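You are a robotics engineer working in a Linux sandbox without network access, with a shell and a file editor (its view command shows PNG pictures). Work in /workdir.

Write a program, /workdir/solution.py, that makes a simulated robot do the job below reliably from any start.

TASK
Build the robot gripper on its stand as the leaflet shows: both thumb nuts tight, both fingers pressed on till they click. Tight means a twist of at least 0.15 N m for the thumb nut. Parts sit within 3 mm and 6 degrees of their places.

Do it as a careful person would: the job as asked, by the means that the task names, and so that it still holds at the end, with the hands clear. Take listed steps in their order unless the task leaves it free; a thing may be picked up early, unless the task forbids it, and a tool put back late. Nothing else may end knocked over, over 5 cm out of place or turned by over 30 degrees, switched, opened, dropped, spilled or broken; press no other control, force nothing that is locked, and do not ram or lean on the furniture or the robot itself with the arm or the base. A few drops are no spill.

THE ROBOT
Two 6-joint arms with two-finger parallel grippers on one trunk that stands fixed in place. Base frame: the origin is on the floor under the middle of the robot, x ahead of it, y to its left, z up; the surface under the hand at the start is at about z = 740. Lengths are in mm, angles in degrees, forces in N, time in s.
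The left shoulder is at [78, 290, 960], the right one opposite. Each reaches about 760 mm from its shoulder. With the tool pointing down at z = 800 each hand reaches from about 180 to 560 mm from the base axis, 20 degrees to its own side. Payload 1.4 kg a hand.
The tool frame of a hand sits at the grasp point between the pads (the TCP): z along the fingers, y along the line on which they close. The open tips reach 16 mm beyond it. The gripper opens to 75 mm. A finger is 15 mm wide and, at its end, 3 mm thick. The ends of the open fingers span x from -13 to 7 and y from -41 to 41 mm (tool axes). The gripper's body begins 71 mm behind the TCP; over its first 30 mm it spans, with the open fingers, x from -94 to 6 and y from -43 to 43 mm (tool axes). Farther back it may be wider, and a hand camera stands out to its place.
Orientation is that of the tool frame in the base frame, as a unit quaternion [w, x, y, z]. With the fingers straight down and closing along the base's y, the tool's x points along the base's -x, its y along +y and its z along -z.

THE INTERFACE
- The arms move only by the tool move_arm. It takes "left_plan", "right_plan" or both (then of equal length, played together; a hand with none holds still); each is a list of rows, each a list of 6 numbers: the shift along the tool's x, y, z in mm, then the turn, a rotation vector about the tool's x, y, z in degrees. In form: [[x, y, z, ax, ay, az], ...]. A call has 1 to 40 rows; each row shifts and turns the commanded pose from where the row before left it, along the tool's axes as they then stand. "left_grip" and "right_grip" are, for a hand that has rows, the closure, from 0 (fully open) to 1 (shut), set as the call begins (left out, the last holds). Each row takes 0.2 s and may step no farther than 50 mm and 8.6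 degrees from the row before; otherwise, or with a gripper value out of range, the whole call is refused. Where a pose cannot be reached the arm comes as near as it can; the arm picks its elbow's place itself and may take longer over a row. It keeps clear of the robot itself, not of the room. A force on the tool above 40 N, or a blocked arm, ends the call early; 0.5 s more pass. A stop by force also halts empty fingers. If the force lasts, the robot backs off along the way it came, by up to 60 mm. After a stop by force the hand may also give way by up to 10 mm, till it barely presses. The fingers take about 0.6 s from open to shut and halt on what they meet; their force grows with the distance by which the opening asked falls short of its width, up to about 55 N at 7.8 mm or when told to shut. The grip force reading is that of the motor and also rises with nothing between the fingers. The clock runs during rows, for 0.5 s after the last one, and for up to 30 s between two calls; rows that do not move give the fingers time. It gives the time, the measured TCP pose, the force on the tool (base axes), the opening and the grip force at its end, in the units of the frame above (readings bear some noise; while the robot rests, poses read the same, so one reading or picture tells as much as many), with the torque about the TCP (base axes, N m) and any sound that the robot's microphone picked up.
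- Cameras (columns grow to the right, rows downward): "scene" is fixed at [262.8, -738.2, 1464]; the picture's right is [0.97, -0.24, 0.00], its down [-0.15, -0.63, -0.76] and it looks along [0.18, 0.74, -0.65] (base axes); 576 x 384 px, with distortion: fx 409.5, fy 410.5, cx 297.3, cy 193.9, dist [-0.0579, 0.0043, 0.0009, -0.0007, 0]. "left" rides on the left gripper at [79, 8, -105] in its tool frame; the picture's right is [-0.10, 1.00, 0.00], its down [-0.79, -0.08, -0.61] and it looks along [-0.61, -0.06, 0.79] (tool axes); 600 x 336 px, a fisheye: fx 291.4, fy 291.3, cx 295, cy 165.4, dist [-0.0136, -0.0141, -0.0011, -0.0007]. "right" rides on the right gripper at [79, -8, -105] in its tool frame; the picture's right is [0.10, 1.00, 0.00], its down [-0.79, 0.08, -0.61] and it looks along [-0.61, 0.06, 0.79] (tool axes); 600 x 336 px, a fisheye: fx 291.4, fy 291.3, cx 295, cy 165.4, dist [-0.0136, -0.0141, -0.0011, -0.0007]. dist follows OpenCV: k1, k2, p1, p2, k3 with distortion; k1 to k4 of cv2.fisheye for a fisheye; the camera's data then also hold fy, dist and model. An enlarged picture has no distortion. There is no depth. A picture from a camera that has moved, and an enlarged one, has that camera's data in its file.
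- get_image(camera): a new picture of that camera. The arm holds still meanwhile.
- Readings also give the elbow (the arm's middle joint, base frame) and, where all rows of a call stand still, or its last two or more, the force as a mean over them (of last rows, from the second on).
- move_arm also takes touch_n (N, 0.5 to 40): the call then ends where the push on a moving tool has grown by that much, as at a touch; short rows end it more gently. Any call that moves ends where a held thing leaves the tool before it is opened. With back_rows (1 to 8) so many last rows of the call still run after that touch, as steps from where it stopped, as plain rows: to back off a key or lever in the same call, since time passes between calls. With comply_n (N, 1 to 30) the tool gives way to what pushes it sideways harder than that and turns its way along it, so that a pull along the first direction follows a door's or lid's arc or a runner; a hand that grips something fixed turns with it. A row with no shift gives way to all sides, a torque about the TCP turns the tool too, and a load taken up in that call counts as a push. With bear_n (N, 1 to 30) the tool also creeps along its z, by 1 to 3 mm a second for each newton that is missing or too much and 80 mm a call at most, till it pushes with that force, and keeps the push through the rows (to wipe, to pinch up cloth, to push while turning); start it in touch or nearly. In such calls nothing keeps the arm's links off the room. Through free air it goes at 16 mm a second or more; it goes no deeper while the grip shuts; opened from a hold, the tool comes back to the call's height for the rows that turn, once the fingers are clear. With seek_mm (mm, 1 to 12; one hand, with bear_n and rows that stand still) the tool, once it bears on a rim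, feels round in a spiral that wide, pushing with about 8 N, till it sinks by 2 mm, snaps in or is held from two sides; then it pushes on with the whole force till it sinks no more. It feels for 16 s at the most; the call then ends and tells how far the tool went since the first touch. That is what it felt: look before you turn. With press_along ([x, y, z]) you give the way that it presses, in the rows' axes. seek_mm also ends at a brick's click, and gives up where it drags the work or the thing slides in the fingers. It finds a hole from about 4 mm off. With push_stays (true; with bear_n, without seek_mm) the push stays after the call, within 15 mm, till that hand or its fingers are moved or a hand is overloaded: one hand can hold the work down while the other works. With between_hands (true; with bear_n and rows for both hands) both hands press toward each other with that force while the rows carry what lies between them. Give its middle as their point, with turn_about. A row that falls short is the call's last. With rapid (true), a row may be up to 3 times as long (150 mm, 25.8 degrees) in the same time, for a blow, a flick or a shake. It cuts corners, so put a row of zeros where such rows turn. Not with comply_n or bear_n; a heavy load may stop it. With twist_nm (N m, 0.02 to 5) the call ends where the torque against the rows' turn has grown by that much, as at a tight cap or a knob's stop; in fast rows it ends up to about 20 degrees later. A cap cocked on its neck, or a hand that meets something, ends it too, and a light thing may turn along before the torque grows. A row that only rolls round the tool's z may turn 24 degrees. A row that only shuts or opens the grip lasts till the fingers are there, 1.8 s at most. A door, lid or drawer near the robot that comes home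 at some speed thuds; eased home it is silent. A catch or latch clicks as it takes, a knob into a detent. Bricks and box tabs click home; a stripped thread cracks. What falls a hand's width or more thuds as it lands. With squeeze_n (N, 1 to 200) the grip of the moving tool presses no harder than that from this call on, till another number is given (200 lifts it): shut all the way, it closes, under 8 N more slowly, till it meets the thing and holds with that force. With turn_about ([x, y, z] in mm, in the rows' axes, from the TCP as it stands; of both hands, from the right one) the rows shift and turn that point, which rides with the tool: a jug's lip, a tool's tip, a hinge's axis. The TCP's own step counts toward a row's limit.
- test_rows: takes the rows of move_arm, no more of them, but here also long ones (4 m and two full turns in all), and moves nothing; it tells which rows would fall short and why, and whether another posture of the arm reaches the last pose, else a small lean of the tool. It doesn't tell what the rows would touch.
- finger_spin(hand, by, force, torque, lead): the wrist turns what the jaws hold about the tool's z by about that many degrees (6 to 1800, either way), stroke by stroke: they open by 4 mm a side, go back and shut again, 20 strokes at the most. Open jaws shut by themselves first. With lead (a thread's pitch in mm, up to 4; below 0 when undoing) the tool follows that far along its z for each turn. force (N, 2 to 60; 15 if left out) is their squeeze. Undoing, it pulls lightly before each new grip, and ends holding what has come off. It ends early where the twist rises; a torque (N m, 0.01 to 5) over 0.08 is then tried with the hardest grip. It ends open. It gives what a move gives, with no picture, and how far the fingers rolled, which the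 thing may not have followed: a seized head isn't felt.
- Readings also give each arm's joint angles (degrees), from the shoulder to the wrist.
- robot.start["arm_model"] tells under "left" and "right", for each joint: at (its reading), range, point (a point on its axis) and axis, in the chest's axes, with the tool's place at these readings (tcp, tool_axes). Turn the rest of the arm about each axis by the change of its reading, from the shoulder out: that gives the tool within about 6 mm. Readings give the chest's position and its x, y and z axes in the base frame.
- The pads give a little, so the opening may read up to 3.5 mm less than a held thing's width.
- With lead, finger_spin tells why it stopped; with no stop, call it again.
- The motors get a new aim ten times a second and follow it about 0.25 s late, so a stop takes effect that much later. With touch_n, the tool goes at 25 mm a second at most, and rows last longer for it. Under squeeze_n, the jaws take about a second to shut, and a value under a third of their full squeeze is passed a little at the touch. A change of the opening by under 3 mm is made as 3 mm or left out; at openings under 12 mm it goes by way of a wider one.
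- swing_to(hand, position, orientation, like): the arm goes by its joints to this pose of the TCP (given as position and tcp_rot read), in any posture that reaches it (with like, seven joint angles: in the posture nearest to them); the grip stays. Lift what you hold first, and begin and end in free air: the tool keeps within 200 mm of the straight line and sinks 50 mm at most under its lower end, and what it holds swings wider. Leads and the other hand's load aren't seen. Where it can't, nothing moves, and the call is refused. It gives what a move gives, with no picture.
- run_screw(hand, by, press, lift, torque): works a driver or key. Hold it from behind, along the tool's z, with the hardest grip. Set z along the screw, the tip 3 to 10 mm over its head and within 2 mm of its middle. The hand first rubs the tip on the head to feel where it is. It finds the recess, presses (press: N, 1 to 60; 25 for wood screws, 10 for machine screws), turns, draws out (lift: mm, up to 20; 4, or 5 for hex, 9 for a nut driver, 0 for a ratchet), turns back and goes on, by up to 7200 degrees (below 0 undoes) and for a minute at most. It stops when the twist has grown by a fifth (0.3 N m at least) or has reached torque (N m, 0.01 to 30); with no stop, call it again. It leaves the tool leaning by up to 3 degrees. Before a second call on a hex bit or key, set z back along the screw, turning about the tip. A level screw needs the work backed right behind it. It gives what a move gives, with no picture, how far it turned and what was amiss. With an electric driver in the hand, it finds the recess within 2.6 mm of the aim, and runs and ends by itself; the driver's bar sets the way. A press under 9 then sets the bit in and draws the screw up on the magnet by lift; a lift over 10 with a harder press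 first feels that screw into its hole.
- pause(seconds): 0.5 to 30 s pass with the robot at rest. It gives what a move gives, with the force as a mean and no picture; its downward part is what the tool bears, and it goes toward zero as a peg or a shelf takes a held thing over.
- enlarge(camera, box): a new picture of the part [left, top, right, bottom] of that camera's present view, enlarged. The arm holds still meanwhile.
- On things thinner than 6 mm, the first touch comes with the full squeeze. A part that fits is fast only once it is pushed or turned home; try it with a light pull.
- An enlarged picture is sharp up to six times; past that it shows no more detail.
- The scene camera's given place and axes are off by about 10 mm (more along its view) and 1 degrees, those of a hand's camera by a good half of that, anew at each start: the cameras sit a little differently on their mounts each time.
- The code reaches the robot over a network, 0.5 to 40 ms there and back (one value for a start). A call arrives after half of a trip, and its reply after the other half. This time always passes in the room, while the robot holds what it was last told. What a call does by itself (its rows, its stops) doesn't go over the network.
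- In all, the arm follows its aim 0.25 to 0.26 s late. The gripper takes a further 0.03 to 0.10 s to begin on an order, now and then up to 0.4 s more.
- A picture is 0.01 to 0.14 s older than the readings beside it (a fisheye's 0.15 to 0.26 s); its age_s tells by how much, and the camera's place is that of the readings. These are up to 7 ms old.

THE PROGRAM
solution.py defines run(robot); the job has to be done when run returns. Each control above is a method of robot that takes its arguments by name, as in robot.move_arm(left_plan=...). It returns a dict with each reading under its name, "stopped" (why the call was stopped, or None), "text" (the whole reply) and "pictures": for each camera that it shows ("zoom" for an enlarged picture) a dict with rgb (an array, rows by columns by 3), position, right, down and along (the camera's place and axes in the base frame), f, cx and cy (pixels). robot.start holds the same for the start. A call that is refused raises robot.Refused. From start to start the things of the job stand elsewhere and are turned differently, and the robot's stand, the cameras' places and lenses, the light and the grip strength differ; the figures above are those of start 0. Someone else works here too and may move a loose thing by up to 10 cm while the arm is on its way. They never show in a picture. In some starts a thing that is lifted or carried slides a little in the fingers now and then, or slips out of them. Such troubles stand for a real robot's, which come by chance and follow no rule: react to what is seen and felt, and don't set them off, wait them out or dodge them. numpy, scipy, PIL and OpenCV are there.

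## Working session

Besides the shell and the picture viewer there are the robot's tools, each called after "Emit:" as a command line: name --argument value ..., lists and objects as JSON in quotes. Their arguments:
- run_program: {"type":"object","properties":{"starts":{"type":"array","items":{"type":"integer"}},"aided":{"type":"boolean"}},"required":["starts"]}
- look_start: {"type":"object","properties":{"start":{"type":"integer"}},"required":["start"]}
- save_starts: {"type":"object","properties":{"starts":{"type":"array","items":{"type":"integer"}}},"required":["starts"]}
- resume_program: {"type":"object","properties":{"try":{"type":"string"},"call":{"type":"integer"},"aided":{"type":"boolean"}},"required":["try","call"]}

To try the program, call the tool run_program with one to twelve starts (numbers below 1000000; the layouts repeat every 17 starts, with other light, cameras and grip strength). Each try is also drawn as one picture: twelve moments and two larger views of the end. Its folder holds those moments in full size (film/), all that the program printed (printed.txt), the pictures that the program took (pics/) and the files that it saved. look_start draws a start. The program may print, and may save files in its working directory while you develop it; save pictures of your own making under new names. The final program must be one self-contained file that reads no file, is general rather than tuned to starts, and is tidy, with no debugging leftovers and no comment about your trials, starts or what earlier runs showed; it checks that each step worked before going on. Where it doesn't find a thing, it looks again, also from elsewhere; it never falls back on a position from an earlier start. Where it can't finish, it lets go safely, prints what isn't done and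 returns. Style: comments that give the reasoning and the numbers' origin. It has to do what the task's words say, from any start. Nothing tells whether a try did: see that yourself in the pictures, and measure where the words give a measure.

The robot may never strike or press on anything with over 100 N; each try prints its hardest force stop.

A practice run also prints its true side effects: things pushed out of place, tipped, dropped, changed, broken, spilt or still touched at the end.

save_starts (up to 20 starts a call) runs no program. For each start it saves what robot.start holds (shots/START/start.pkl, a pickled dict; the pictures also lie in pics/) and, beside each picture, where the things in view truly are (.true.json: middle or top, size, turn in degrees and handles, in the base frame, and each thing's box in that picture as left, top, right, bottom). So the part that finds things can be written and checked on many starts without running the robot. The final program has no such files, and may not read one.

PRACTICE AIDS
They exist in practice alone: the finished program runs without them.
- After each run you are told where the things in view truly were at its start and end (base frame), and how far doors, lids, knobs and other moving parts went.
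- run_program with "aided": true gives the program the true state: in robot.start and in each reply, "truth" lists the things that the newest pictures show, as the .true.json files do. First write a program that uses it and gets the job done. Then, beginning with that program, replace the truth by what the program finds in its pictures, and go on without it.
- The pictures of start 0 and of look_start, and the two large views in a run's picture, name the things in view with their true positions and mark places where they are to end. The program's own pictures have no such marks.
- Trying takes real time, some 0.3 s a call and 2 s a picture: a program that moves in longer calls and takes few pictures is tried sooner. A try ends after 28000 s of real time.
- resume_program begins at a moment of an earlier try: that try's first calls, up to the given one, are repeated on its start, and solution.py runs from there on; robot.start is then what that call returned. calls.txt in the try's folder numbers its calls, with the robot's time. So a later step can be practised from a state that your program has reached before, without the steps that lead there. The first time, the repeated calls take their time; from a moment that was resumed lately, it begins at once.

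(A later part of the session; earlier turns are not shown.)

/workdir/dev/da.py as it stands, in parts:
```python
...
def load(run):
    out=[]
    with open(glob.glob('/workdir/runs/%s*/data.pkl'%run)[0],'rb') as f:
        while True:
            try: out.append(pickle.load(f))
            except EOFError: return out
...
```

```bash
cd /workdir; ls start0/pics shots/0/pics; python - <<'EOF'
import json,glob
for f in glob.glob('/workdir/shots/0/pics/*scene.true.json'):
    j=json.load(open(f)); print(j.keys()); 
    for t in j['things'][:30]: print({k:v for k,v in t.items() if k!='box'})
    for k in j:
        if k!='things': print(k,j[k])
EOF
```

```text
shots/0/pics:
000_left.json
000_left.png
000_left.true.json
000_right.json
000_right.png
000_right.true.json
000_scene.json
000_scene.png
000_scene.true.json

start0/pics:
000_left.json
000_left.png
000_right.json
000_right.png
000_scene.json
000_scene.png
dict_keys(['time_s', 'things'])
{'name': 'gear motor', 'centre': [417.0, 171.0, 769.0], 'size': [30.0, 30.0, 58.0], 'yaw': 158.0, 'tilt': 0, 'foot_top_z': [740.0, 798.0]}
{'name': 'driver board', 'centre': [565.0, 219.0, 764.0], 'size': [8.0, 34.0, 36.0], 'yaw': -102.0, 'tilt': 2, 'foot_top_z': [746.0, 782.0]}
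{'name': 'capacitor', 'centre': [284.0, 62.0, 755.0], 'size': [16.0, 16.0, 30.0], 'yaw': 88.0, 'tilt': 0, 'foot_top_z': [740.0, 770.0]}
{'name': 'gripper shell', 'centre': [556.0, 348.0, 763.0], 'size': [144.0, 56.0, 46.0], 'yaw': -17.0, 'tilt': 0, 'foot_top_z': [740.0, 786.0]}
{'name': 'guide deck', 'centre': [418.0, 301.0, 748.0], 'size': [144.0, 56.0, 17.0], 'yaw': -78.0, 'tilt': 0, 'foot_top_z': [740.0, 757.0]}
{'name': 'brass pinion', 'centre': [418.0, -31.0, 750.0], 'size': [22.0, 22.0, 20.0], 'yaw': -167.0, 'tilt': 0, 'foot_top_z': [740.0, 760.0]}
{'name': 'slotted cover', 'centre': [624.0, -335.0, 761.0], 'size': [144.0, 56.0, 6.0], 'yaw': -89.0, 'tilt': 0, 'foot_top_z': [758.0, 764.0]}
{'name': 'toothed rack', 'centre': [631.0, 443.0, 757.0], 'size': [82.0, 12.0, 34.0], 'yaw': -6.0, 'tilt': 0, 'foot_top_z': [740.0, 774.0]}
{'name': 'finger pad', 'centre': [425.0, -357.0, 753.0], 'size': [16.0, 23.0, 26.0], 'yaw': 33.0, 'tilt': 0, 'foot_top_z': [740.0, 766.0]}
{'name': 'toothed rack', 'centre': [429.0, 489.0, 757.0], 'size': [82.0, 12.0, 34.0], 'yaw': 157.0, 'tilt': 0, 'foot_top_z': [740.0, 774.0]}
{'name': 'finger pad', 'centre': [348.0, -51.0, 753.0], 'size': [16.0, 23.0, 26.0], 'yaw': -125.0, 'tilt': 0, 'foot_top_z': [740.0, 766.0]}
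{'name': 'camera mast', 'centre': [554.0, 169.0, 776.0], 'size': [14.0, 14.0, 60.0], 'yaw': -102.0, 'tilt': 0, 'foot_top_z': [746.0, 806.0]}
{'name': 'wrist camera', 'centre': [491.0, -240.0, 752.0], 'size': [42.0, 24.0, 24.0], 'yaw': -38.0, 'tilt': 0, 'foot_top_z': [740.0, 764.0]}
{'name': 'thumb nut', 'centre': [552.0, -122.0, 749.0], 'size': [22.0, 22.0, 18.0], 'yaw': -80.0, 'tilt': 0, 'foot_top_z': [740.0, 758.0]}
{'name': 'gripper finger', 'centre': [426.0, 48.0, 748.0], 'size': [18.0, 36.0, 66.0], 'yaw': -168.0, 'tilt': 96, 'foot_top_z': [735.0, 760.0]}
{'name': 'thumb nut', 'centre': [421.0, -221.0, 749.0], 'size': [22.0, 22.0, 18.0], 'yaw': -147.0, 'tilt': 0, 'foot_top_z': [740.0, 758.0]}
time_s 0.0
```

View /workdir/runs/051_start136/film.png

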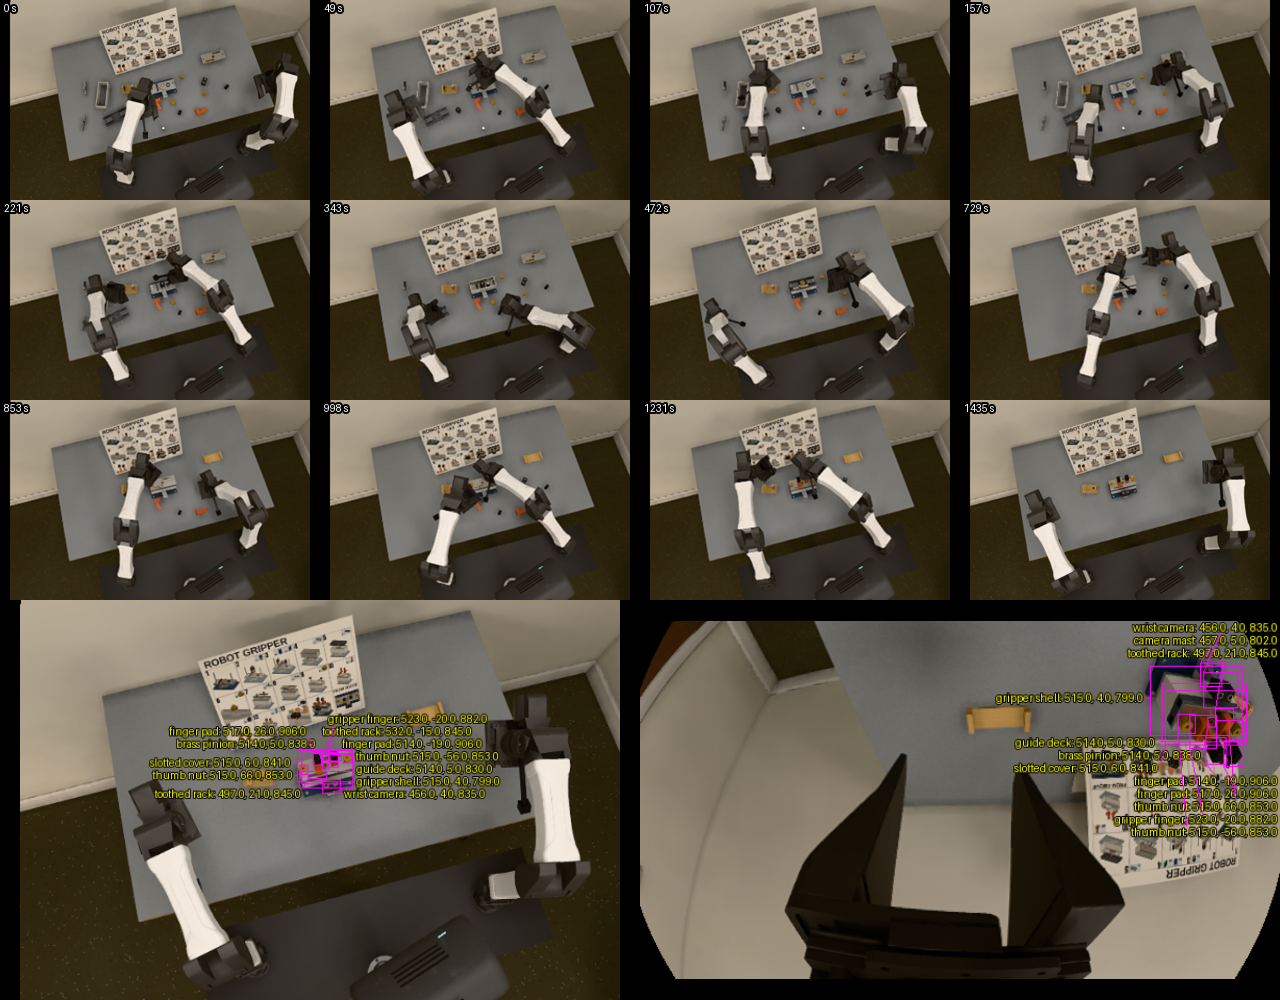

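```bash
cd /workdir; ls; ls tmp | head -80 | tr '\n' ' '; ls runs/051_start136/film; cat NOTES* notes* 2>/dev/null | head -40
```

```text
dev
pics
runs
shots
solution.py
src
start0
tmp
a.py a.txt b.txt ba.py cal10.pkl cal27.pkl calb10.pkl calb27.pkl d.py f1.py f2.py f3.py f4.py f5.py f6.py g.py g1.py g2.py g3.py g4.py g5.py guard.pkl h1.py h2.py h3.py h4.py h5.py l.txt l1.png l2.png lay.py left.png m.png m1.png m2.png mem.log nud.npy obs.pkl p.txt p1.txt p2.txt reach.py right.png scene.png sol.py src_0940 src_1030 src_1440 standT.pkl stub.py synth2.txt synth_1_0_finger.pkl synth_2_14_nut.pkl synth_2_26_finger.pkl synth_2_26_shell.pkl synth_2_2_finger.pkl synth_2_38_cover.pkl synth_2_38_deck.pkl synth_2_3_finger.pkl synth_2_3_nut.pkl synth_2_40_finger.pkl synth_2_41_deck.pkl synth_2_60_finger.pkl synth_2_77_finger.pkl synth_2_78_finger.pkl t.py top.py v1.py w.py w1.txt w2.txt 00_0s.png
01_49s.png
02_107s.png
03_157s.png
04_221s.png
05_343s.png
06_472s.png
07_729s.png
08_853s.png
09_998s.png
10_1231s.png
11_1435s.png
```

```bash
cd /workdir; cat tmp/top.py | head -40; ls -la tmp/*.png tmp/top.py; ls dev | tr '\n' ' '; ls pics | head
```

```text
import sys; sys.path.insert(0,'dev')
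from lib0 import *
import cv2
out=[]
for s in range(17):
    st=pickle.load(open(f'shots/{s}/start.pkl','rb'))
    p=st['pictures']['scene']
    xs=np.arange(900,100,-3.);ys=np.arange(660,-660,-3.)
    X,Y=np.meshgrid(xs,ys,indexing='ij')
    uv=topix(p,np.c_[X.ravel(),Y.ravel(),np.full(X.size,745.)]).reshape(*X.shape,2).astype(np.float32)
    im=cv2.remap(p['rgb'][...,::-1].copy(),uv[...,0],uv[...,1],cv2.INTER_LINEAR)
    im=cv2.convertScaleAbs(im,alpha=1.3)
    for x in (300,400,500,600,700):
        for y in range(-600,601,100): cv2.circle(im,(int((660-y)/3),int((900-x)/3)),2 if (x,y)==(500,0) else 1,(0,0,255),-1)
    cv2.putText(im,str(s),(5,20),0,0.7,(0,255,255),2)
    out.append(im)
out+= [out[0]*0]*3
cv2.imwrite('tmp/m.png',np.vstack([np.hstack(out[i:i+4]) for i in range(0,20,4)]))
-rw-r--r-- 1 agent agent 3573769 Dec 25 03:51 tmp/l1.png
-rw-r--r-- 1 agent agent 2323735 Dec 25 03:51 tmp/l2.png
-rw-r--r-- 1 agent agent 1127611 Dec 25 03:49 tmp/left.png
-rw-r--r-- 1 agent agent 2175318 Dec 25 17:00 tmp/m.png
-rw-r--r-- 1 agent agent 1912287 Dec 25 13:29 tmp/m1.png
-rw-r--r-- 1 agent agent 4346988 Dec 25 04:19 tmp/m2.png
-rw-r--r-- 1 agent agent 1270870 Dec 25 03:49 tmp/right.png
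-rw-r--r-- 1 agent agent 1336437 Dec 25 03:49 tmp/scene.png
-rw-r--r-- 1 agent agent     837 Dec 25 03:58 tmp/top.py
__pycache__ absoff.py askew.py build.py calan.py calan2.py calan3.py calan4.py calan5.py calan6.py calan7.py camfit.py cfg.json chk.py ck.py creep.py cu.py da.py dettest.py devrun.py ed.py env.py exp1.py exps.py far.py head.txt hulltest.py kv.py lg.sh lib0.py lib1.py locstat.py mont.py nud.py nud2.py paddepth.py padfit.py padfit2.py padtries.py plantest.py pm.py pt.sh pz.py rackfit.py rect.py righttest.py rivtest.py rivtest2.py rs.sh seen.py shuts.py slidetest.py sv.py synth.py t119.py t126.py t136.py tilt.py tints.py tries.py viz.py wrap.py wt.py wutest.py wutest2.py wutest3.py wutest4.py wuview.py 
```

```bash
cd /workdir; python - <<'EOF'
import cv2
for n in ('l1','l2'):
    im=cv2.imread('tmp/%s.png'%n); print(im.shape)
    cv2.imwrite('tmp/%s_s.png'%n,cv2.resize(im,None,fx=1300/im.shape[1],fy=1300/im.shape[1],interpolation=cv2.INTER_AREA))
EOF
head -30 dev/exp1.py; ls runs | head -20 | tr '\n' ' '
```

```text
(1152, 1728, 3)
(768, 1728, 3)
from devrun import *
import devrun
def nominal(c,step): return (nominal(c,step.on) if step.on else c.stand.pose)@step.place
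def report(c,tag):
    R=c.stand.pose[:3,:3].T; out=[]
    for k in (6,13,7,14):
        st=STEPS[k]; t=c.placed[st]; N=nominal(c,st); N=N@c.nearest_turn(t.kind,inv(N)@t.pose,np.eye(4))
        out+=[R@(t.middle()-apply(N,t.model.middle))]+([R@turn_of(t.pose[:3,:3]@N[:3,:3].T)] if k<10 else [])
    LOG('ABS',tag,*[o.round(1) for o in out])
def final_check(c):
    pads=STEPS[13:15]
    mid=Thing(PAD,c.stand.pose@shift(0,0,140))
    cams=c.watch_with_both(mid)
    def look(tag):
        for st in pads: c.observe(cams,c.placed[st],st,0.5,25)
        report(c,tag)
    for k in range(7):
        look(k); c.robot.pause(seconds=30)
    # straighten one finger by closing the jaws on it at its nominal place
    for fst,axis in ((STEPS[11],1),(STEPS[12],0)):
        for a in c.arms: a.forget_fix()
        f=c.placed[fst]; holds=holds_of(FINGER); best=(np.inf,)
        for arm in c.arms:
            site=Site(c,arm,f,holds,nominal(c,fst))
            for h in np.argsort(site.costs):
                if site.costs[h]>=best[0]: break
                if abs(holds.tools[h][axis,1])<.9: continue
                site.check(h)
                if site.costs[h]<best[0]: best=(site.costs[h],h,site)
        LOG('grip',best[:2])
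002_start0 003_start5 004_start0 005_start0 005_start1 005_start4 005_start5 006_start10 007_start10 007_start27 008_start10 009_start10 009_start3 010_start10 011_start10 011_start3 011_start7 012_start10 013_start0 013_start1 
```

View /workdir/tmp/l2_s.png

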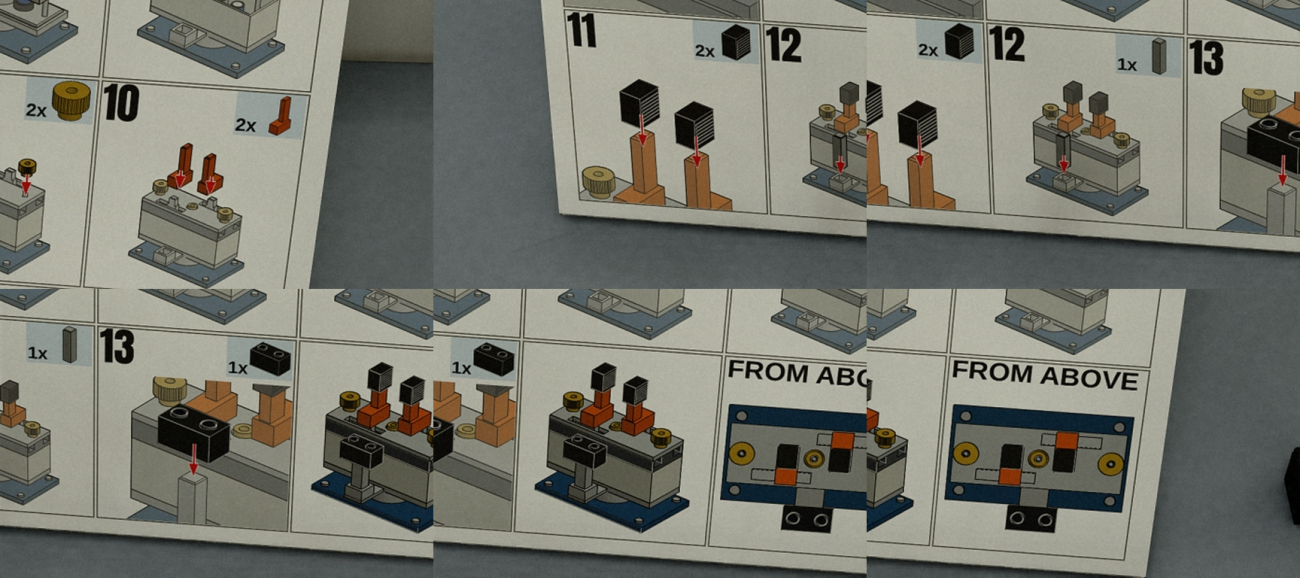

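```bash
cd /workdir; python - <<'EOF'
import cv2,numpy as np
im=cv2.imread('tmp/l2.png')[384:,1152:]
src=np.float32([(953,404),(1134,417),(1123,512),(944,500)])*1728/1300-[1152,384]
k=8
dst=np.float32([(-74.8,44.8),(74.8,44.8),(74.8,-44.8),(-74.8,-44.8)])*[k,-k]+[85*k,55*k]
H=cv2.getPerspectiveTransform(src.astype(np.float32),dst.astype(np.float32))
out=cv2.warpPerspective(im,H,(170*k,135*k),flags=cv2.INTER_CUBIC)
hsv=cv2.cvtColor(out,cv2.COLOR_BGR2HSV)
for name,m in (('orange',(hsv[...,0]<14)&(hsv[...,1]>170)&(hsv[...,2]>70)),('brass',(hsv[...,0]>17)&(hsv[...,0]<32)&(hsv[...,1]>150)&(hsv[...,2]>50))):
    m=cv2.morphologyEx(m.astype(np.uint8),cv2.MORPH_CLOSE,np.ones((15,15),np.uint8))
    n,l,b,c=cv2.connectedComponentsWithStats(m)
    for i in range(1,n):
        if b[i,4]>2000: print(name,((b[i,:2]+b[i,2:4]/2-[85*k,55*k])/[k,-k]).round(2),b[i,2:4]/k, ((c[i]-[85*k,55*k])/[k,-k]).round(2))
cv2.imwrite('tmp/m.png',cv2.convertScaleAbs(out,alpha=1.8))
EOF
```

```text
orange [21.25 18.56] [17.25  15.375] [21.17 18.7 ]
orange [-22.44 -18.62] [17.125 15.   ] [-22.51 -18.67]
brass [-60.62   0.12] [20.5 21.5] [-60.68   0.15]
brass [60.06 -0.62] [20.875 21.   ] [59.94 -0.48]
brass [-0.69 -0.06] [16.375 16.375] [-0.57  0.03]
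```

View /workdir/tmp/m.png

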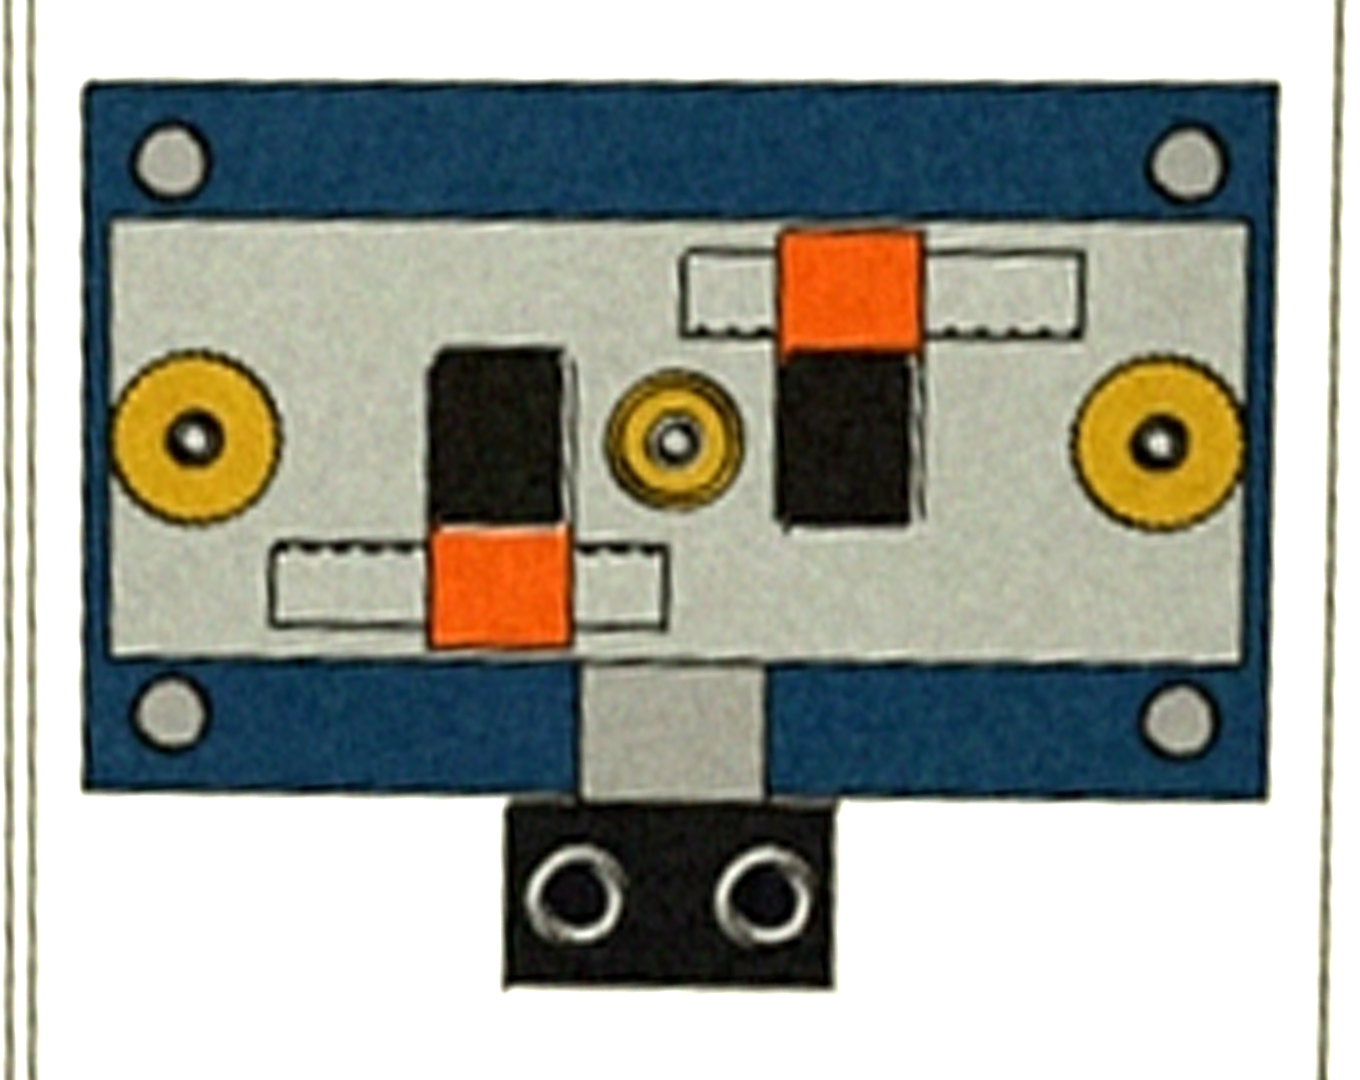

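```bash
cd /workdir; cp -r src tmp/src_1715; cat dev/ed.py; cat src/k_screw.py; grep -n "\.take(\|\.reply" src/*.py | grep -v "^src/e_arm"
```

```text
def sub(fn,a,b,n=1):
    fn='/workdir/src/'+fn+'.py'; s=open(fn).read(); assert s.count(a)>=1,(fn,a); assert n!=1 or s.count(a)==1,(fn,a,s.count(a)); open(fn,'w').write(s.replace(a,b))
def between(fn,a,b,new):
    """replace from the start of a up to (not including) b"""
    fn='/workdir/src/'+fn+'.py'; s=open(fn).read(); assert s.count(a)==1,(fn,a,s.count(a)); i=s.index(a); j=s.index(b,i+1) if b else len(s); open(fn,'w').write(s[:i]+new+s[j:])
from j_work import *


# ----------------------------------------------------------------------------------------------
# Running a thumb nut down. Most studs lie beyond the reach of an upright hand, so the hand leans
# and swings round the stud, stroke by stroke.
# ----------------------------------------------------------------------------------------------

NUT_OPENING = 35.0  # leaves 6 mm on each side of the head for the swing back
SWING_STEP = 6.0  # degrees
PITCH = 1.0  # mm a turn
TWIST = 0.3  # N m: the task asks for 0.15, and the joints' friction blurs the reading by about 0.1


class Screwer(Fitter):
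    def best_swing(self, thing, seat):
        """The arm, and the tool's poses in the nut's frame, of the longest clockwise swing that is free."""
        tried, best = [], (0.0, None, None)
        for arm, slant in product(self.arms, range(-45, 46, 5)):
            R = rot_y(180 + slant)
            holds = poses(spin(2, -np.arange(0, 720, SWING_STEP)), (0, 0, 0)) @ pose(R, 14 * Z - R @ PINCH)
            margins = [arm.margin(arm.chain.joints(shift(0, 0, up) @ seat @ holds)) for up in (-6, 0, 25)]
            tried.append((arm, holds, np.min(margins, 0) > 5, 1 - abs(slant) / 150))
        for arm, holds, usable, worth in sorted(tried, key=lambda t: -t[3] * len(longest_run(t[2]))):
            run = longest_run(usable)
            if len(run) * worth <= best[0]:
                break
            tools = shift(0, 0, -6) @ seat @ holds[run]
            run = run[longest_run([self.hand_gap(T, NUT_OPENING, [thing]) > 2.5
                                   and self.link_gap(arm, arm.chain.joints(T)) > 8 for T in tools])]
            best = max(best, (len(run) * worth, arm, holds[run]), key=lambda b: b[0])
        if best[0] < 8:
            raise Stuck("no hand can turn the thumb nut")
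        LOG('swing', best[1].side, SWING_STEP * (len(best[2]) - 1), 180 - lean(best[2][0]))  # dev
        return best[1:]

    def stroke(self, arm, tools, hard):
        """Grip at the first of some tool poses, swing through them, and let go. The end of a hard stroke
        is slow, as the robot feels a twist only then; tells whether that twist came to TWIST."""
        path, tight = arm.chain.joints(tools), False
        quick = path[-8 if hard else -1::-3][::-1]
        arm.follow(np.vstack([np.tile(path[0], (4, 1)), quick]), 0, free=False, rapid=True, squeeze_n=200 if hard else 22)
        if hard and arm.relax():
            arm.follow(path[-7:], rest=0, free=False, twist_nm=TWIST)
            tight = "torque" in (arm.reply["stopped"] or "")
        LOG('  stroke', hard, tight, arm.width, arm.moment[2], arm.read[5])  # dev
        arm.relax(opening=NUT_OPENING)
        if arm.lost_aim:
            arm.find_aim()
        return tight

    def tighten(self, step):
        """Run a nut down with a light grip, watching its height. Then turn it with the hardest grip until
        the robot has twice felt the twist. The jaws slip at about 0.5 N m, which does the thread no harm."""
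        thing, seat = self.placed[step], step.seat(self)
        thing.pose = seat @ shift(0, 0, self.offset(thing, step)[1][2])
        arm, holds = self.best_swing(thing, seat)
        cameras = [arm] + self.post_watcher(arm, seat @ holds[::3], thing, thing.pose)
        self.travel(arm, arm.chain.joints(shift(0, 0, 25) @ seat @ holds[0]), NUT_OPENING, rest=0)
        descent = PITCH * SWING_STEP * (len(holds) - 1) / 360
        felt, expected = 0, np.inf
        for _ in range(9):
            arm.find_aim()
            self.observe(cameras, thing, step, 0.4)
            height = self.offset(thing, step)[1][2] + step.thread
            LOG(' nut at', height, expected)  # dev
            hard = height < 1.0 or height > expected + 0.6 or felt > 0
            for _ in range(int(max(2.2 if hard else min(height - 0.2, 2.2), 1.01 * descent) / descent)):
                thing.pose = seat @ shift(0, 0, max(height, 0) - step.thread)
                self.swing_back(arm, thing.pose @ holds)
                felt = felt + 1 if self.stroke(arm, thing.pose @ holds, hard) else 0
                expected = height = height - descent * (felt == 0)
                if felt >= 2 and height < 2:
                    thing.pose = seat @ shift(0, 0, -step.thread)
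                    return self.retreat(arm)
        self.retreat(arm)
        raise Stuck("a thumb nut won't get tight")

    def swing_back(self, arm, tools):
        """Bring the open hand to the first of the poses of a swing, by way of those in between."""
        now = norm((tools[:, :3, :3] - arm.tool()[:3, :3]).reshape(-1, 9)).argmin()
        if now > 3:
            arm.follow(arm.chain.joints(tools[:now - 2:3][::-1]), free=False, rapid=True)
        else:
            arm.glide(tools[0], 9)


def longest_run(flags):
    """The indices of the longest stretch of true flags."""
    edges = np.flatnonzero(np.diff(np.r_[0, flags, 0])).reshape(-1, 2)
    return np.arange(*max(edges, key=lambda e: e[1] - e[0], default=(0, 0)))
src/j_work.py:80:        LOG(' shut', arm.width, width, arm.reply[arm.side + '_grasp_force'])  # dev
src/k_screw.py:45:            tight = "torque" in (arm.reply["stopped"] or "")
```

```bash
cd /workdir; wc -l src/*.py; cat dev/cfg.json; cat dev/ed.py; cat src/e_arm.py
```

```text
   294 src/a_geom.py
   240 src/b_fit.py
   107 src/c_chain.py
   179 src/d_shapes.py
    18 src/devlog.py
   281 src/e_arm.py
   234 src/f_space.py
   182 src/g_look.py
   309 src/h_find.py
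   323 src/i_grasp.py
   563 src/j_work.py
    91 src/k_screw.py
    92 src/k_tilt.py
   195 src/l_main.py
  3108 total
{"resume":null,"until":17}
def sub(fn,a,b,n=1):
    fn='/workdir/src/'+fn+'.py'; s=open(fn).read(); assert s.count(a)>=1,(fn,a); assert n!=1 or s.count(a)==1,(fn,a,s.count(a)); open(fn,'w').write(s.replace(a,b))
def between(fn,a,b,new):
    """replace from the start of a up to (not including) b"""
    fn='/workdir/src/'+fn+'.py'; s=open(fn).read(); assert s.count(a)==1,(fn,a,s.count(a)); i=s.index(a); j=s.index(b,i+1) if b else len(s); open(fn,'w').write(s[:i]+new+s[j:])
from d_shapes import *


# ----------------------------------------------------------------------------------------------
# One arm: its readings, its errors, and moves that allow for the friction in its joints.
# ----------------------------------------------------------------------------------------------

# A joint follows only once its aim leads it by a dead band. Degrees, from slow moves both ways all
# over the workspace: a fixed part, and a part for each 300 mm of the hand's lever about the joint.
BAND = np.array([0.37, 0.05, 0.30, 0.60, 0.70, 0.58])
BAND_PER_LOAD = np.array([0.0, 0.92, 0.50, 0.90, 0.30, 0.0])
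SAG = np.array([0.0, -0.08, -0.18, 0.0, 0.0, 0.0])  # where the middle of the band lies, for each 300 mm
STIFFNESS = np.radians([80.0, 80.0, 80.0, 10.0, 10.0, 10.0]) * 1000  # N mm for each degree of lead

# What sets the true pose apart from the read one, with usual values and their spread: the joints'
# zeros (6), their sag under the hand's weight (6), their play (6), the camera's seat on the hand (6),
# and the shift (3) and tilt (2) of the arm's foot.
USUAL_ERRORS = np.r_[0, 0, -0.5, 0, 0, 0, 0, 0.42, 0.49, 1.13, 1.84, 0, -0.19, -0.05, -0.02, -0.05, -0.12, -0.12,
                     np.zeros(6), 2.77, -0.43, -2.37, 0, -0.86]
ERROR_SPREAD = np.r_[0.45, 0.2, 0.25, 2.7, 1.5, 2.2, 0.01, 0.1, 0.15, 0.2, 0.4, 0.01, np.full(6, 0.03),
                     4, 4, 9, 0.45, 0.45, 0.45, 1.3, 1.3, 1.3, 0.22, 0.22]

# The robot stops a hand that comes near its own body. These balls on the hand (x, y, z, radius) and
# this corner of the shoulder beam (x, lowest z, highest z) match what test_rows tells, to about 12 mm.
GUARD_BALLS = np.array([(-22, 32, -46, 34), (-22, -32, -46, 34), (-73, 0, -149, 46), (79, 0, -125, 15), (0, 0, 0, 6)], float)
GUARD_BEAM = 171, 800, 864
UPPER_ARM_RADIUS = 54


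class Halt(Exception):
    """A step can't go on as planned."""


class Arm:
    def __init__(self, robot, side):
        self.robot, self.side = robot, side
        self.told = Chain(robot.start["arm_model"][side], np.array(robot.start["chest position"], float))
        # The readings are best for a hand that hangs 330 mm before its shoulder, whatever the zeros are.
        hanging = pose(rot_y(180), self.told.foot * [1, 1, 0] + [330, 0, 900])
        self.drift = self.told.jacobian(self.told.joints(hanging))[:3]
        self.errors = USUAL_ERRORS.copy()
        self.forget_fix()
        self.lens = robot.start["pictures"][side]
        self.trim = np.zeros((2, 6))  # what the dead bands lately came to beyond BAND, backward and forward
        self.kick = np.tile([0.12, 0, 0, -0.1, -0.05, 0], (2, 1))  # the same for short pulses
        self.opening = OPEN  # as ordered
        self.greys = []  # the middling colour of each wide picture, which is the table's
        self.held, self.span = None, 0.0  # (thing, its pose in the tool frame), and its width there
        self.lost_aim = True  # the commanded pose is known only roughly until the next swing_to
        self.snapped = False  # whether the microphone has caught a snap
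        self.take(robot.start)
        self.aim = self.read.copy()
        self.told_mount = inv(self.told.tool(self.read)) @ camera_pose(self.lens)

    def take(self, reply):
        """Merge the joint readings (good to 0.04 degrees) with the pose reading (0.15 mm, 0.05 degrees)."""
        q = np.array(reply[self.side + "_joint angles"], float)[JOINTS]
        told = pose(Rotation.from_quat(np.roll(reply[self.side + "_tcp_rot"], -1)).as_matrix(),
                    reply[self.side + "_position"])
        T, weight = self.told.tool(q), np.repeat([0.04 / 0.15, 0.04 / 0.05], 3)
        J = self.told.jacobian(q) * weight[:, None]
        miss = np.r_[told[:3, 3] - T[:3, 3], turn_of(told[:3, :3] @ T[:3, :3].T)] * weight
        self.read = q + np.linalg.solve(J.T @ J + np.eye(6), J.T @ miss)
        self.width = float(reply[self.side + "_width"])
        self.force = np.array(reply[self.side + "_contact_force"], float)
        self.moment = np.array(reply[self.side + "_moment"], float)
        self.reply = reply
        self.snapped = self.snapped or "snap" in reply.get("text", "")

    # The true pose ---------------------------------------------------------------------------

    def true_chain(self, errors):
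        return self.told.as_built(errors[24:27] - self.drift @ errors[:6], errors[27:])

    def forget_fix(self):
        """Close pictures correct the chain for one place and posture; go back to the one for all places."""
        self.chain, self.fixed = self.true_chain(self.errors), False

    def loads(self, q):
        """The lever of the hand's weight about each joint, in units of 300 mm."""
        places, turns = self.told.links(q)
        weight = places[3] + 55 * turns[3][..., 2]
        levers = [np.sum((weight - p) * turns[0][..., 0], -1) for p in places[:3]]
        nod = -self.chain.sign * np.cross(turns[1][..., 0], weight - places[3])[..., 2]
        return np.stack([0 * nod] + levers + [nod, 0 * nod], -1) / 300

    def band(self, q):
        return BAND + BAND_PER_LOAD * np.abs(self.loads(q))

    def lift(self, q):
        """The lead that bears the part in hand, which the robot's own controller knows nothing of."""
        weight = self.held[0].kind.mass * 9.81 if self.held else 0.0
        return np.degrees(self.told.jacobian(q)[2]) * weight / STIFFNESS

    def at_rest(self):
        """The aims that lie in the middle of the dead bands."""
        return self.read + SAG * self.loads(self.read) + self.lift(self.read)

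    def slack(self):
        """Where each joint stands in its play, from -1 to 1."""
        return np.clip((self.aim - self.read) / (0.7 * self.band(self.read)), -1, 1)

    def bias(self, q, slack, errors=None):
        errors = self.errors if errors is None else errors
        return errors[:6] + errors[6:12] * self.loads(q) + errors[12:18] * slack

    def joints(self):
        return self.read + self.bias(self.read, self.slack())

    def tool(self):
        return self.chain.tool(self.joints())

    def mount(self, errors=None):
        return self.told_mount @ delta((self.errors if errors is None else errors)[18:24])

    def camera(self):
        return self.tool() @ self.mount()

    def margin(self, q):
        """Degrees from true joint angles to the limits, which hold for the read ones; 3 mm to the
        robot's guard count as a degree."""
        read = q - self.errors[:6]
        (shoulder, elbow, _, wrist), turns = self.told.links(np.nan_to_num(read))
        balls = wrist[..., None, :] + (self.told.hand + GUARD_BALLS[:, :3]) @ np.swapaxes(turns[3], -1, -2)
        front, low, high = GUARD_BEAM
        beam = np.hypot(np.maximum(balls[..., 0] - front, 0), np.maximum(np.abs(balls[..., 2] - (low + high) / 2) - (high - low) / 2, 0))
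        to, along = balls - shoulder[..., None, :], unit(elbow - shoulder)[..., None, :]
        upper = norm(to - np.maximum((to * along).sum(-1), -60)[..., None] * along) - UPPER_ARM_RADIUS
        return np.minimum(self.chain.margin(read), ((np.minimum(beam, upper) - GUARD_BALLS[:, 3]).min(-1) - 8) / 3)

    # Moves -----------------------------------------------------------------------------------

    def send(self, aims, opening=None, **options):
        """Play commanded joint angles, a row for each; steps that are too long for a row are split.
        Tells whether the call ran to its end."""
        rows, before, longest = [], self.aim, 3 if options.get("rapid") else 1
        was = self.aim, self.read  # dev
        for aim in aims:
            for count in range(1, 60):
                tools = self.told.tool(np.linspace(before, aim, count + 1))
                steps = np.array([delta_of(inv(a) @ b) for a, b in zip(tools, tools[1:])])
                if norm(steps[:, :3]).max() < 49 * longest and norm(steps[:, 3:]).max() < 8.5 * longest:
                    break
            rows += steps.tolist()
            before = aim
        if opening is not None:
            self.opening = float(np.clip(opening, 0, OPEN))
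        for first in range(0, len(rows), 40):
            order = {self.side + "_plan": rows[first:first + 40], self.side + "_grip": 1 - self.opening / OPEN}
            self.take(self.robot.move_arm(**order, **options))
            if self.reply["stopped"] or "out of reach" in self.reply["text"]:
                self.aim, self.lost_aim = self.read.copy(), True
                return False
        self.aim = np.array(before, float)
        DATA('send', side=self.side, was=was, aims=aims, read=self.read, band=self.band(self.read), loads=self.loads(self.read), held=self.held and self.held[0].kind.name, trim=self.trim, force=self.force)  # dev
        return True

    def lead(self, path):
        """The aims under which the true joints follow a path: each moving joint is led by its dead
        band, and one that has nothing to do keeps its aim. Also gives each joint's last direction."""
        start = self.joints()
        path = np.vstack([start, path])
        moving = np.ptp(path, axis=0) > 0.025
        aims, way, now = [], np.zeros(6), self.aim - start
        for before, q in zip(path, path[1:]):
            way = np.where(moving & (np.abs(q - before) > 0.004), np.sign(q - before), way)
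            band = self.band(q) + np.where(way > 0, self.trim[1], self.trim[0])
            aims.append(np.where(way != 0, q - self.bias(q, way) + way * band + self.lift(q), start + now))
        return np.array(aims), way

    def follow(self, path, opening=None, rest=1, free=True, **options):
        """Move along true joint angles, and stand still for rest rows. In free air, what the joints
        fall short by goes into the dead bands for the next move."""
        aims, way = self.lead(path)
        done = self.send(np.vstack([aims, np.tile(aims[-1], (rest, 1))]), opening, **options)
        DATA('follow', goal=path[-1], got=self.joints(), way=way, free=free, rest=rest, J=self.chain.jacobian(self.joints()))  # dev
        if done and free and rest:
            short = np.clip((path[-1] - self.joints()) * way, -0.5, 0.5)
            self.trim = np.clip(self.trim + 0.35 * short * [way < 0, way > 0], -0.5, 0.5)
        return done

    def paced(self, corners, step=42.0):
        """A joint path through corners, at step mm a row, easing off toward its end."""
        corners = np.vstack([self.joints(), corners])
        fine = np.vstack([np.linspace(a, b, 12, endpoint=False) for a, b in zip(corners, corners[1:])] + [corners[-1]])
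        tools = self.chain.tool(fine)
        turned = np.degrees(norm((tools[1:, :3, :3] - tools[:-1, :3, :3]).reshape(-1, 9)) / np.sqrt(2))
        along = np.r_[0, np.cumsum(np.maximum(norm(np.diff(tools[:, :3, 3], axis=0)), 5.6 * turned) + 1e-6)]
        marks, pace = [along[-1]], min(step, 3.0)
        while marks[-1] > 1.3 * pace:
            marks.append(marks[-1] - pace)
            pace = min(step, 2.4 * pace)
        return np.array([np.interp(marks[::-1], along, angle) for angle in fine.T]).T

    def straight(self, goal, start=None):
        """Joint angles along the straight line to a tool pose, 6 mm apart at most."""
        start = self.tool() if start is None else start
        change = turn_of(goal[:3, :3] @ start[:3, :3].T)
        shares = np.linspace(0, 1, int(max(norm(goal[:3, 3] - start[:3, 3]) / 6, norm(change) / 3)) + 2)[1:]
        path = self.chain.joints(poses(np.array([turn(s * change) for s in shares]) @ start[:3, :3],
                                       start[:3, 3] + np.outer(shares, goal[:3, 3] - start[:3, 3])))
        if self.margin(path).min() < 0.5:
            raise Halt("out of the %s arm's reach" % self.side)
        return path

    def glide(self, goal, step=14.0, opening=None, **options):
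        return self.follow(self.paced(self.straight(goal), step), opening, **options)

    def nudge(self, point, miss, tolerance):
        """Make up for a small miss (shift of a point, turn) with as few joints as will do, since each
        adds an error of its own. A joint that is led steadily sticks and then jumps by half a degree, so
        it gets a pulse instead; afterwards all aims rest in the middle of their dead bands."""
        J, miss = self.chain.jacobian(self.joints(), point) / tolerance[:, None], miss / tolerance
        cost, step = miss @ miss, None
        for mask in range(1, 64):
            used = (mask >> np.arange(6)) % 2 == 1
            tried = np.zeros(6)
            tried[used] = np.linalg.solve(J[:, used].T @ J[:, used] + 0.02 * np.eye(used.sum()), J[:, used].T @ miss)
            left = np.sum((J @ tried - miss) ** 2) + np.sum((J * used * (0.04 + 0.15 * np.abs(tried))) ** 2)
            if left < cost:
                cost, step = left, tried
        if step is None:
            return False
        way, before = np.sign(step), self.joints()
        rest = self.at_rest()
        pulse = rest + way * (self.band(self.read) + np.where(way > 0, self.kick[1], self.kick[0])) + step / 0.75
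        self.send([pulse, pulse, rest + step])
        short = np.clip((step - self.joints() + before) * way, -0.3, 0.3)
        self.kick = np.clip(self.kick + 0.8 * short * [way < 0, way > 0], -0.6, 1.0)
        LOG('   nudge', step, self.joints() - before)  # dev
        return True

    def push(self, point, force, rows=4):
        """Lead the joints so far that the hand pushes with a force (N, base axes) at a point."""
        torque = np.degrees(self.chain.jacobian(self.joints(), point)[:3].T @ force)
        aim = self.read + torque / STIFFNESS + np.tanh(torque / STIFFNESS / 0.3) * self.band(self.read)
        return self.send(np.vstack([np.linspace(self.aim, aim, rows + 1)[1:], aim, aim]))

    def relax(self, rows=1, opening=None):
        """Take the lead off all joints, so that the hand bears on nothing."""
        return self.send(np.linspace(self.aim, self.at_rest(), rows + 1)[1:], opening)

    def wait(self, rows=1, opening=None, **options):
        return self.send(np.tile(self.aim, (rows, 1)), opening, **options)

    def find_aim(self):
        """Rows are steps from the commanded pose, which drifts from the one reckoned here by about 1 mm in
        30 calls, and which a stop leaves unknown. A swing to the very place of the hand fixes it again."""
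        aim = self.at_rest()
        T = self.told.tool(aim)
        try:
            self.take(self.robot.swing_to(hand=self.side, position=T[:3, 3].tolist(),
                                          orientation=np.roll(Rotation.from_matrix(T[:3, :3]).as_quat(), 1).tolist(),
                                          like=np.insert(aim, 2, 0).tolist()))
        except self.robot.Refused:
            return
        if not self.reply["stopped"]:
            self.aim, self.lost_aim = aim, False

    # Pictures --------------------------------------------------------------------------------

    def pixel(self, point):
        """Where a point (camera frame) lies in the plain fisheye picture."""
        angle = np.arctan2(norm(point[..., :2]), point[..., 2])
        bent = angle * (1 + sum(k * angle ** (2 * i + 2) for i, k in enumerate(self.lens["dist"])))
        return self.lens["f"] * bent[..., None] * unit(point[..., :2]) + [self.lens["cx"], self.lens["cy"]]

    def picture(self, centre, radius):
        """An enlarged picture of a ball round centre (base frame), with the state of the arm."""
        seen = apply(inv(self.camera()), centre)
        size = np.array(self.lens["rgb"].shape[1::-1])
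        half = np.clip(self.lens["f"] * np.arctan(radius / norm(seen)), 50, size[1] / 2)  # 50: sixfold
        middle = np.clip(self.pixel(seen), half, size - half)
        box = np.r_[middle - half, middle + half].round().astype(int).tolist()
        picture = Picture(self.robot.enlarge(camera=self.side, box=box)["pictures"]["zoom"])
        picture.arm, picture.read, picture.slack = self, self.read.copy(), self.slack()
        picture.pose, picture.hand = self.camera(), (hand_model(round(self.width, 1)), inv(self.mount()))
        if radius >= 100 or not self.greys:
            self.greys.append(np.median(picture.logs[::4, ::4].reshape(-1, 3), 0))
        picture.grey = np.median(self.greys, 0)
        return picture
```

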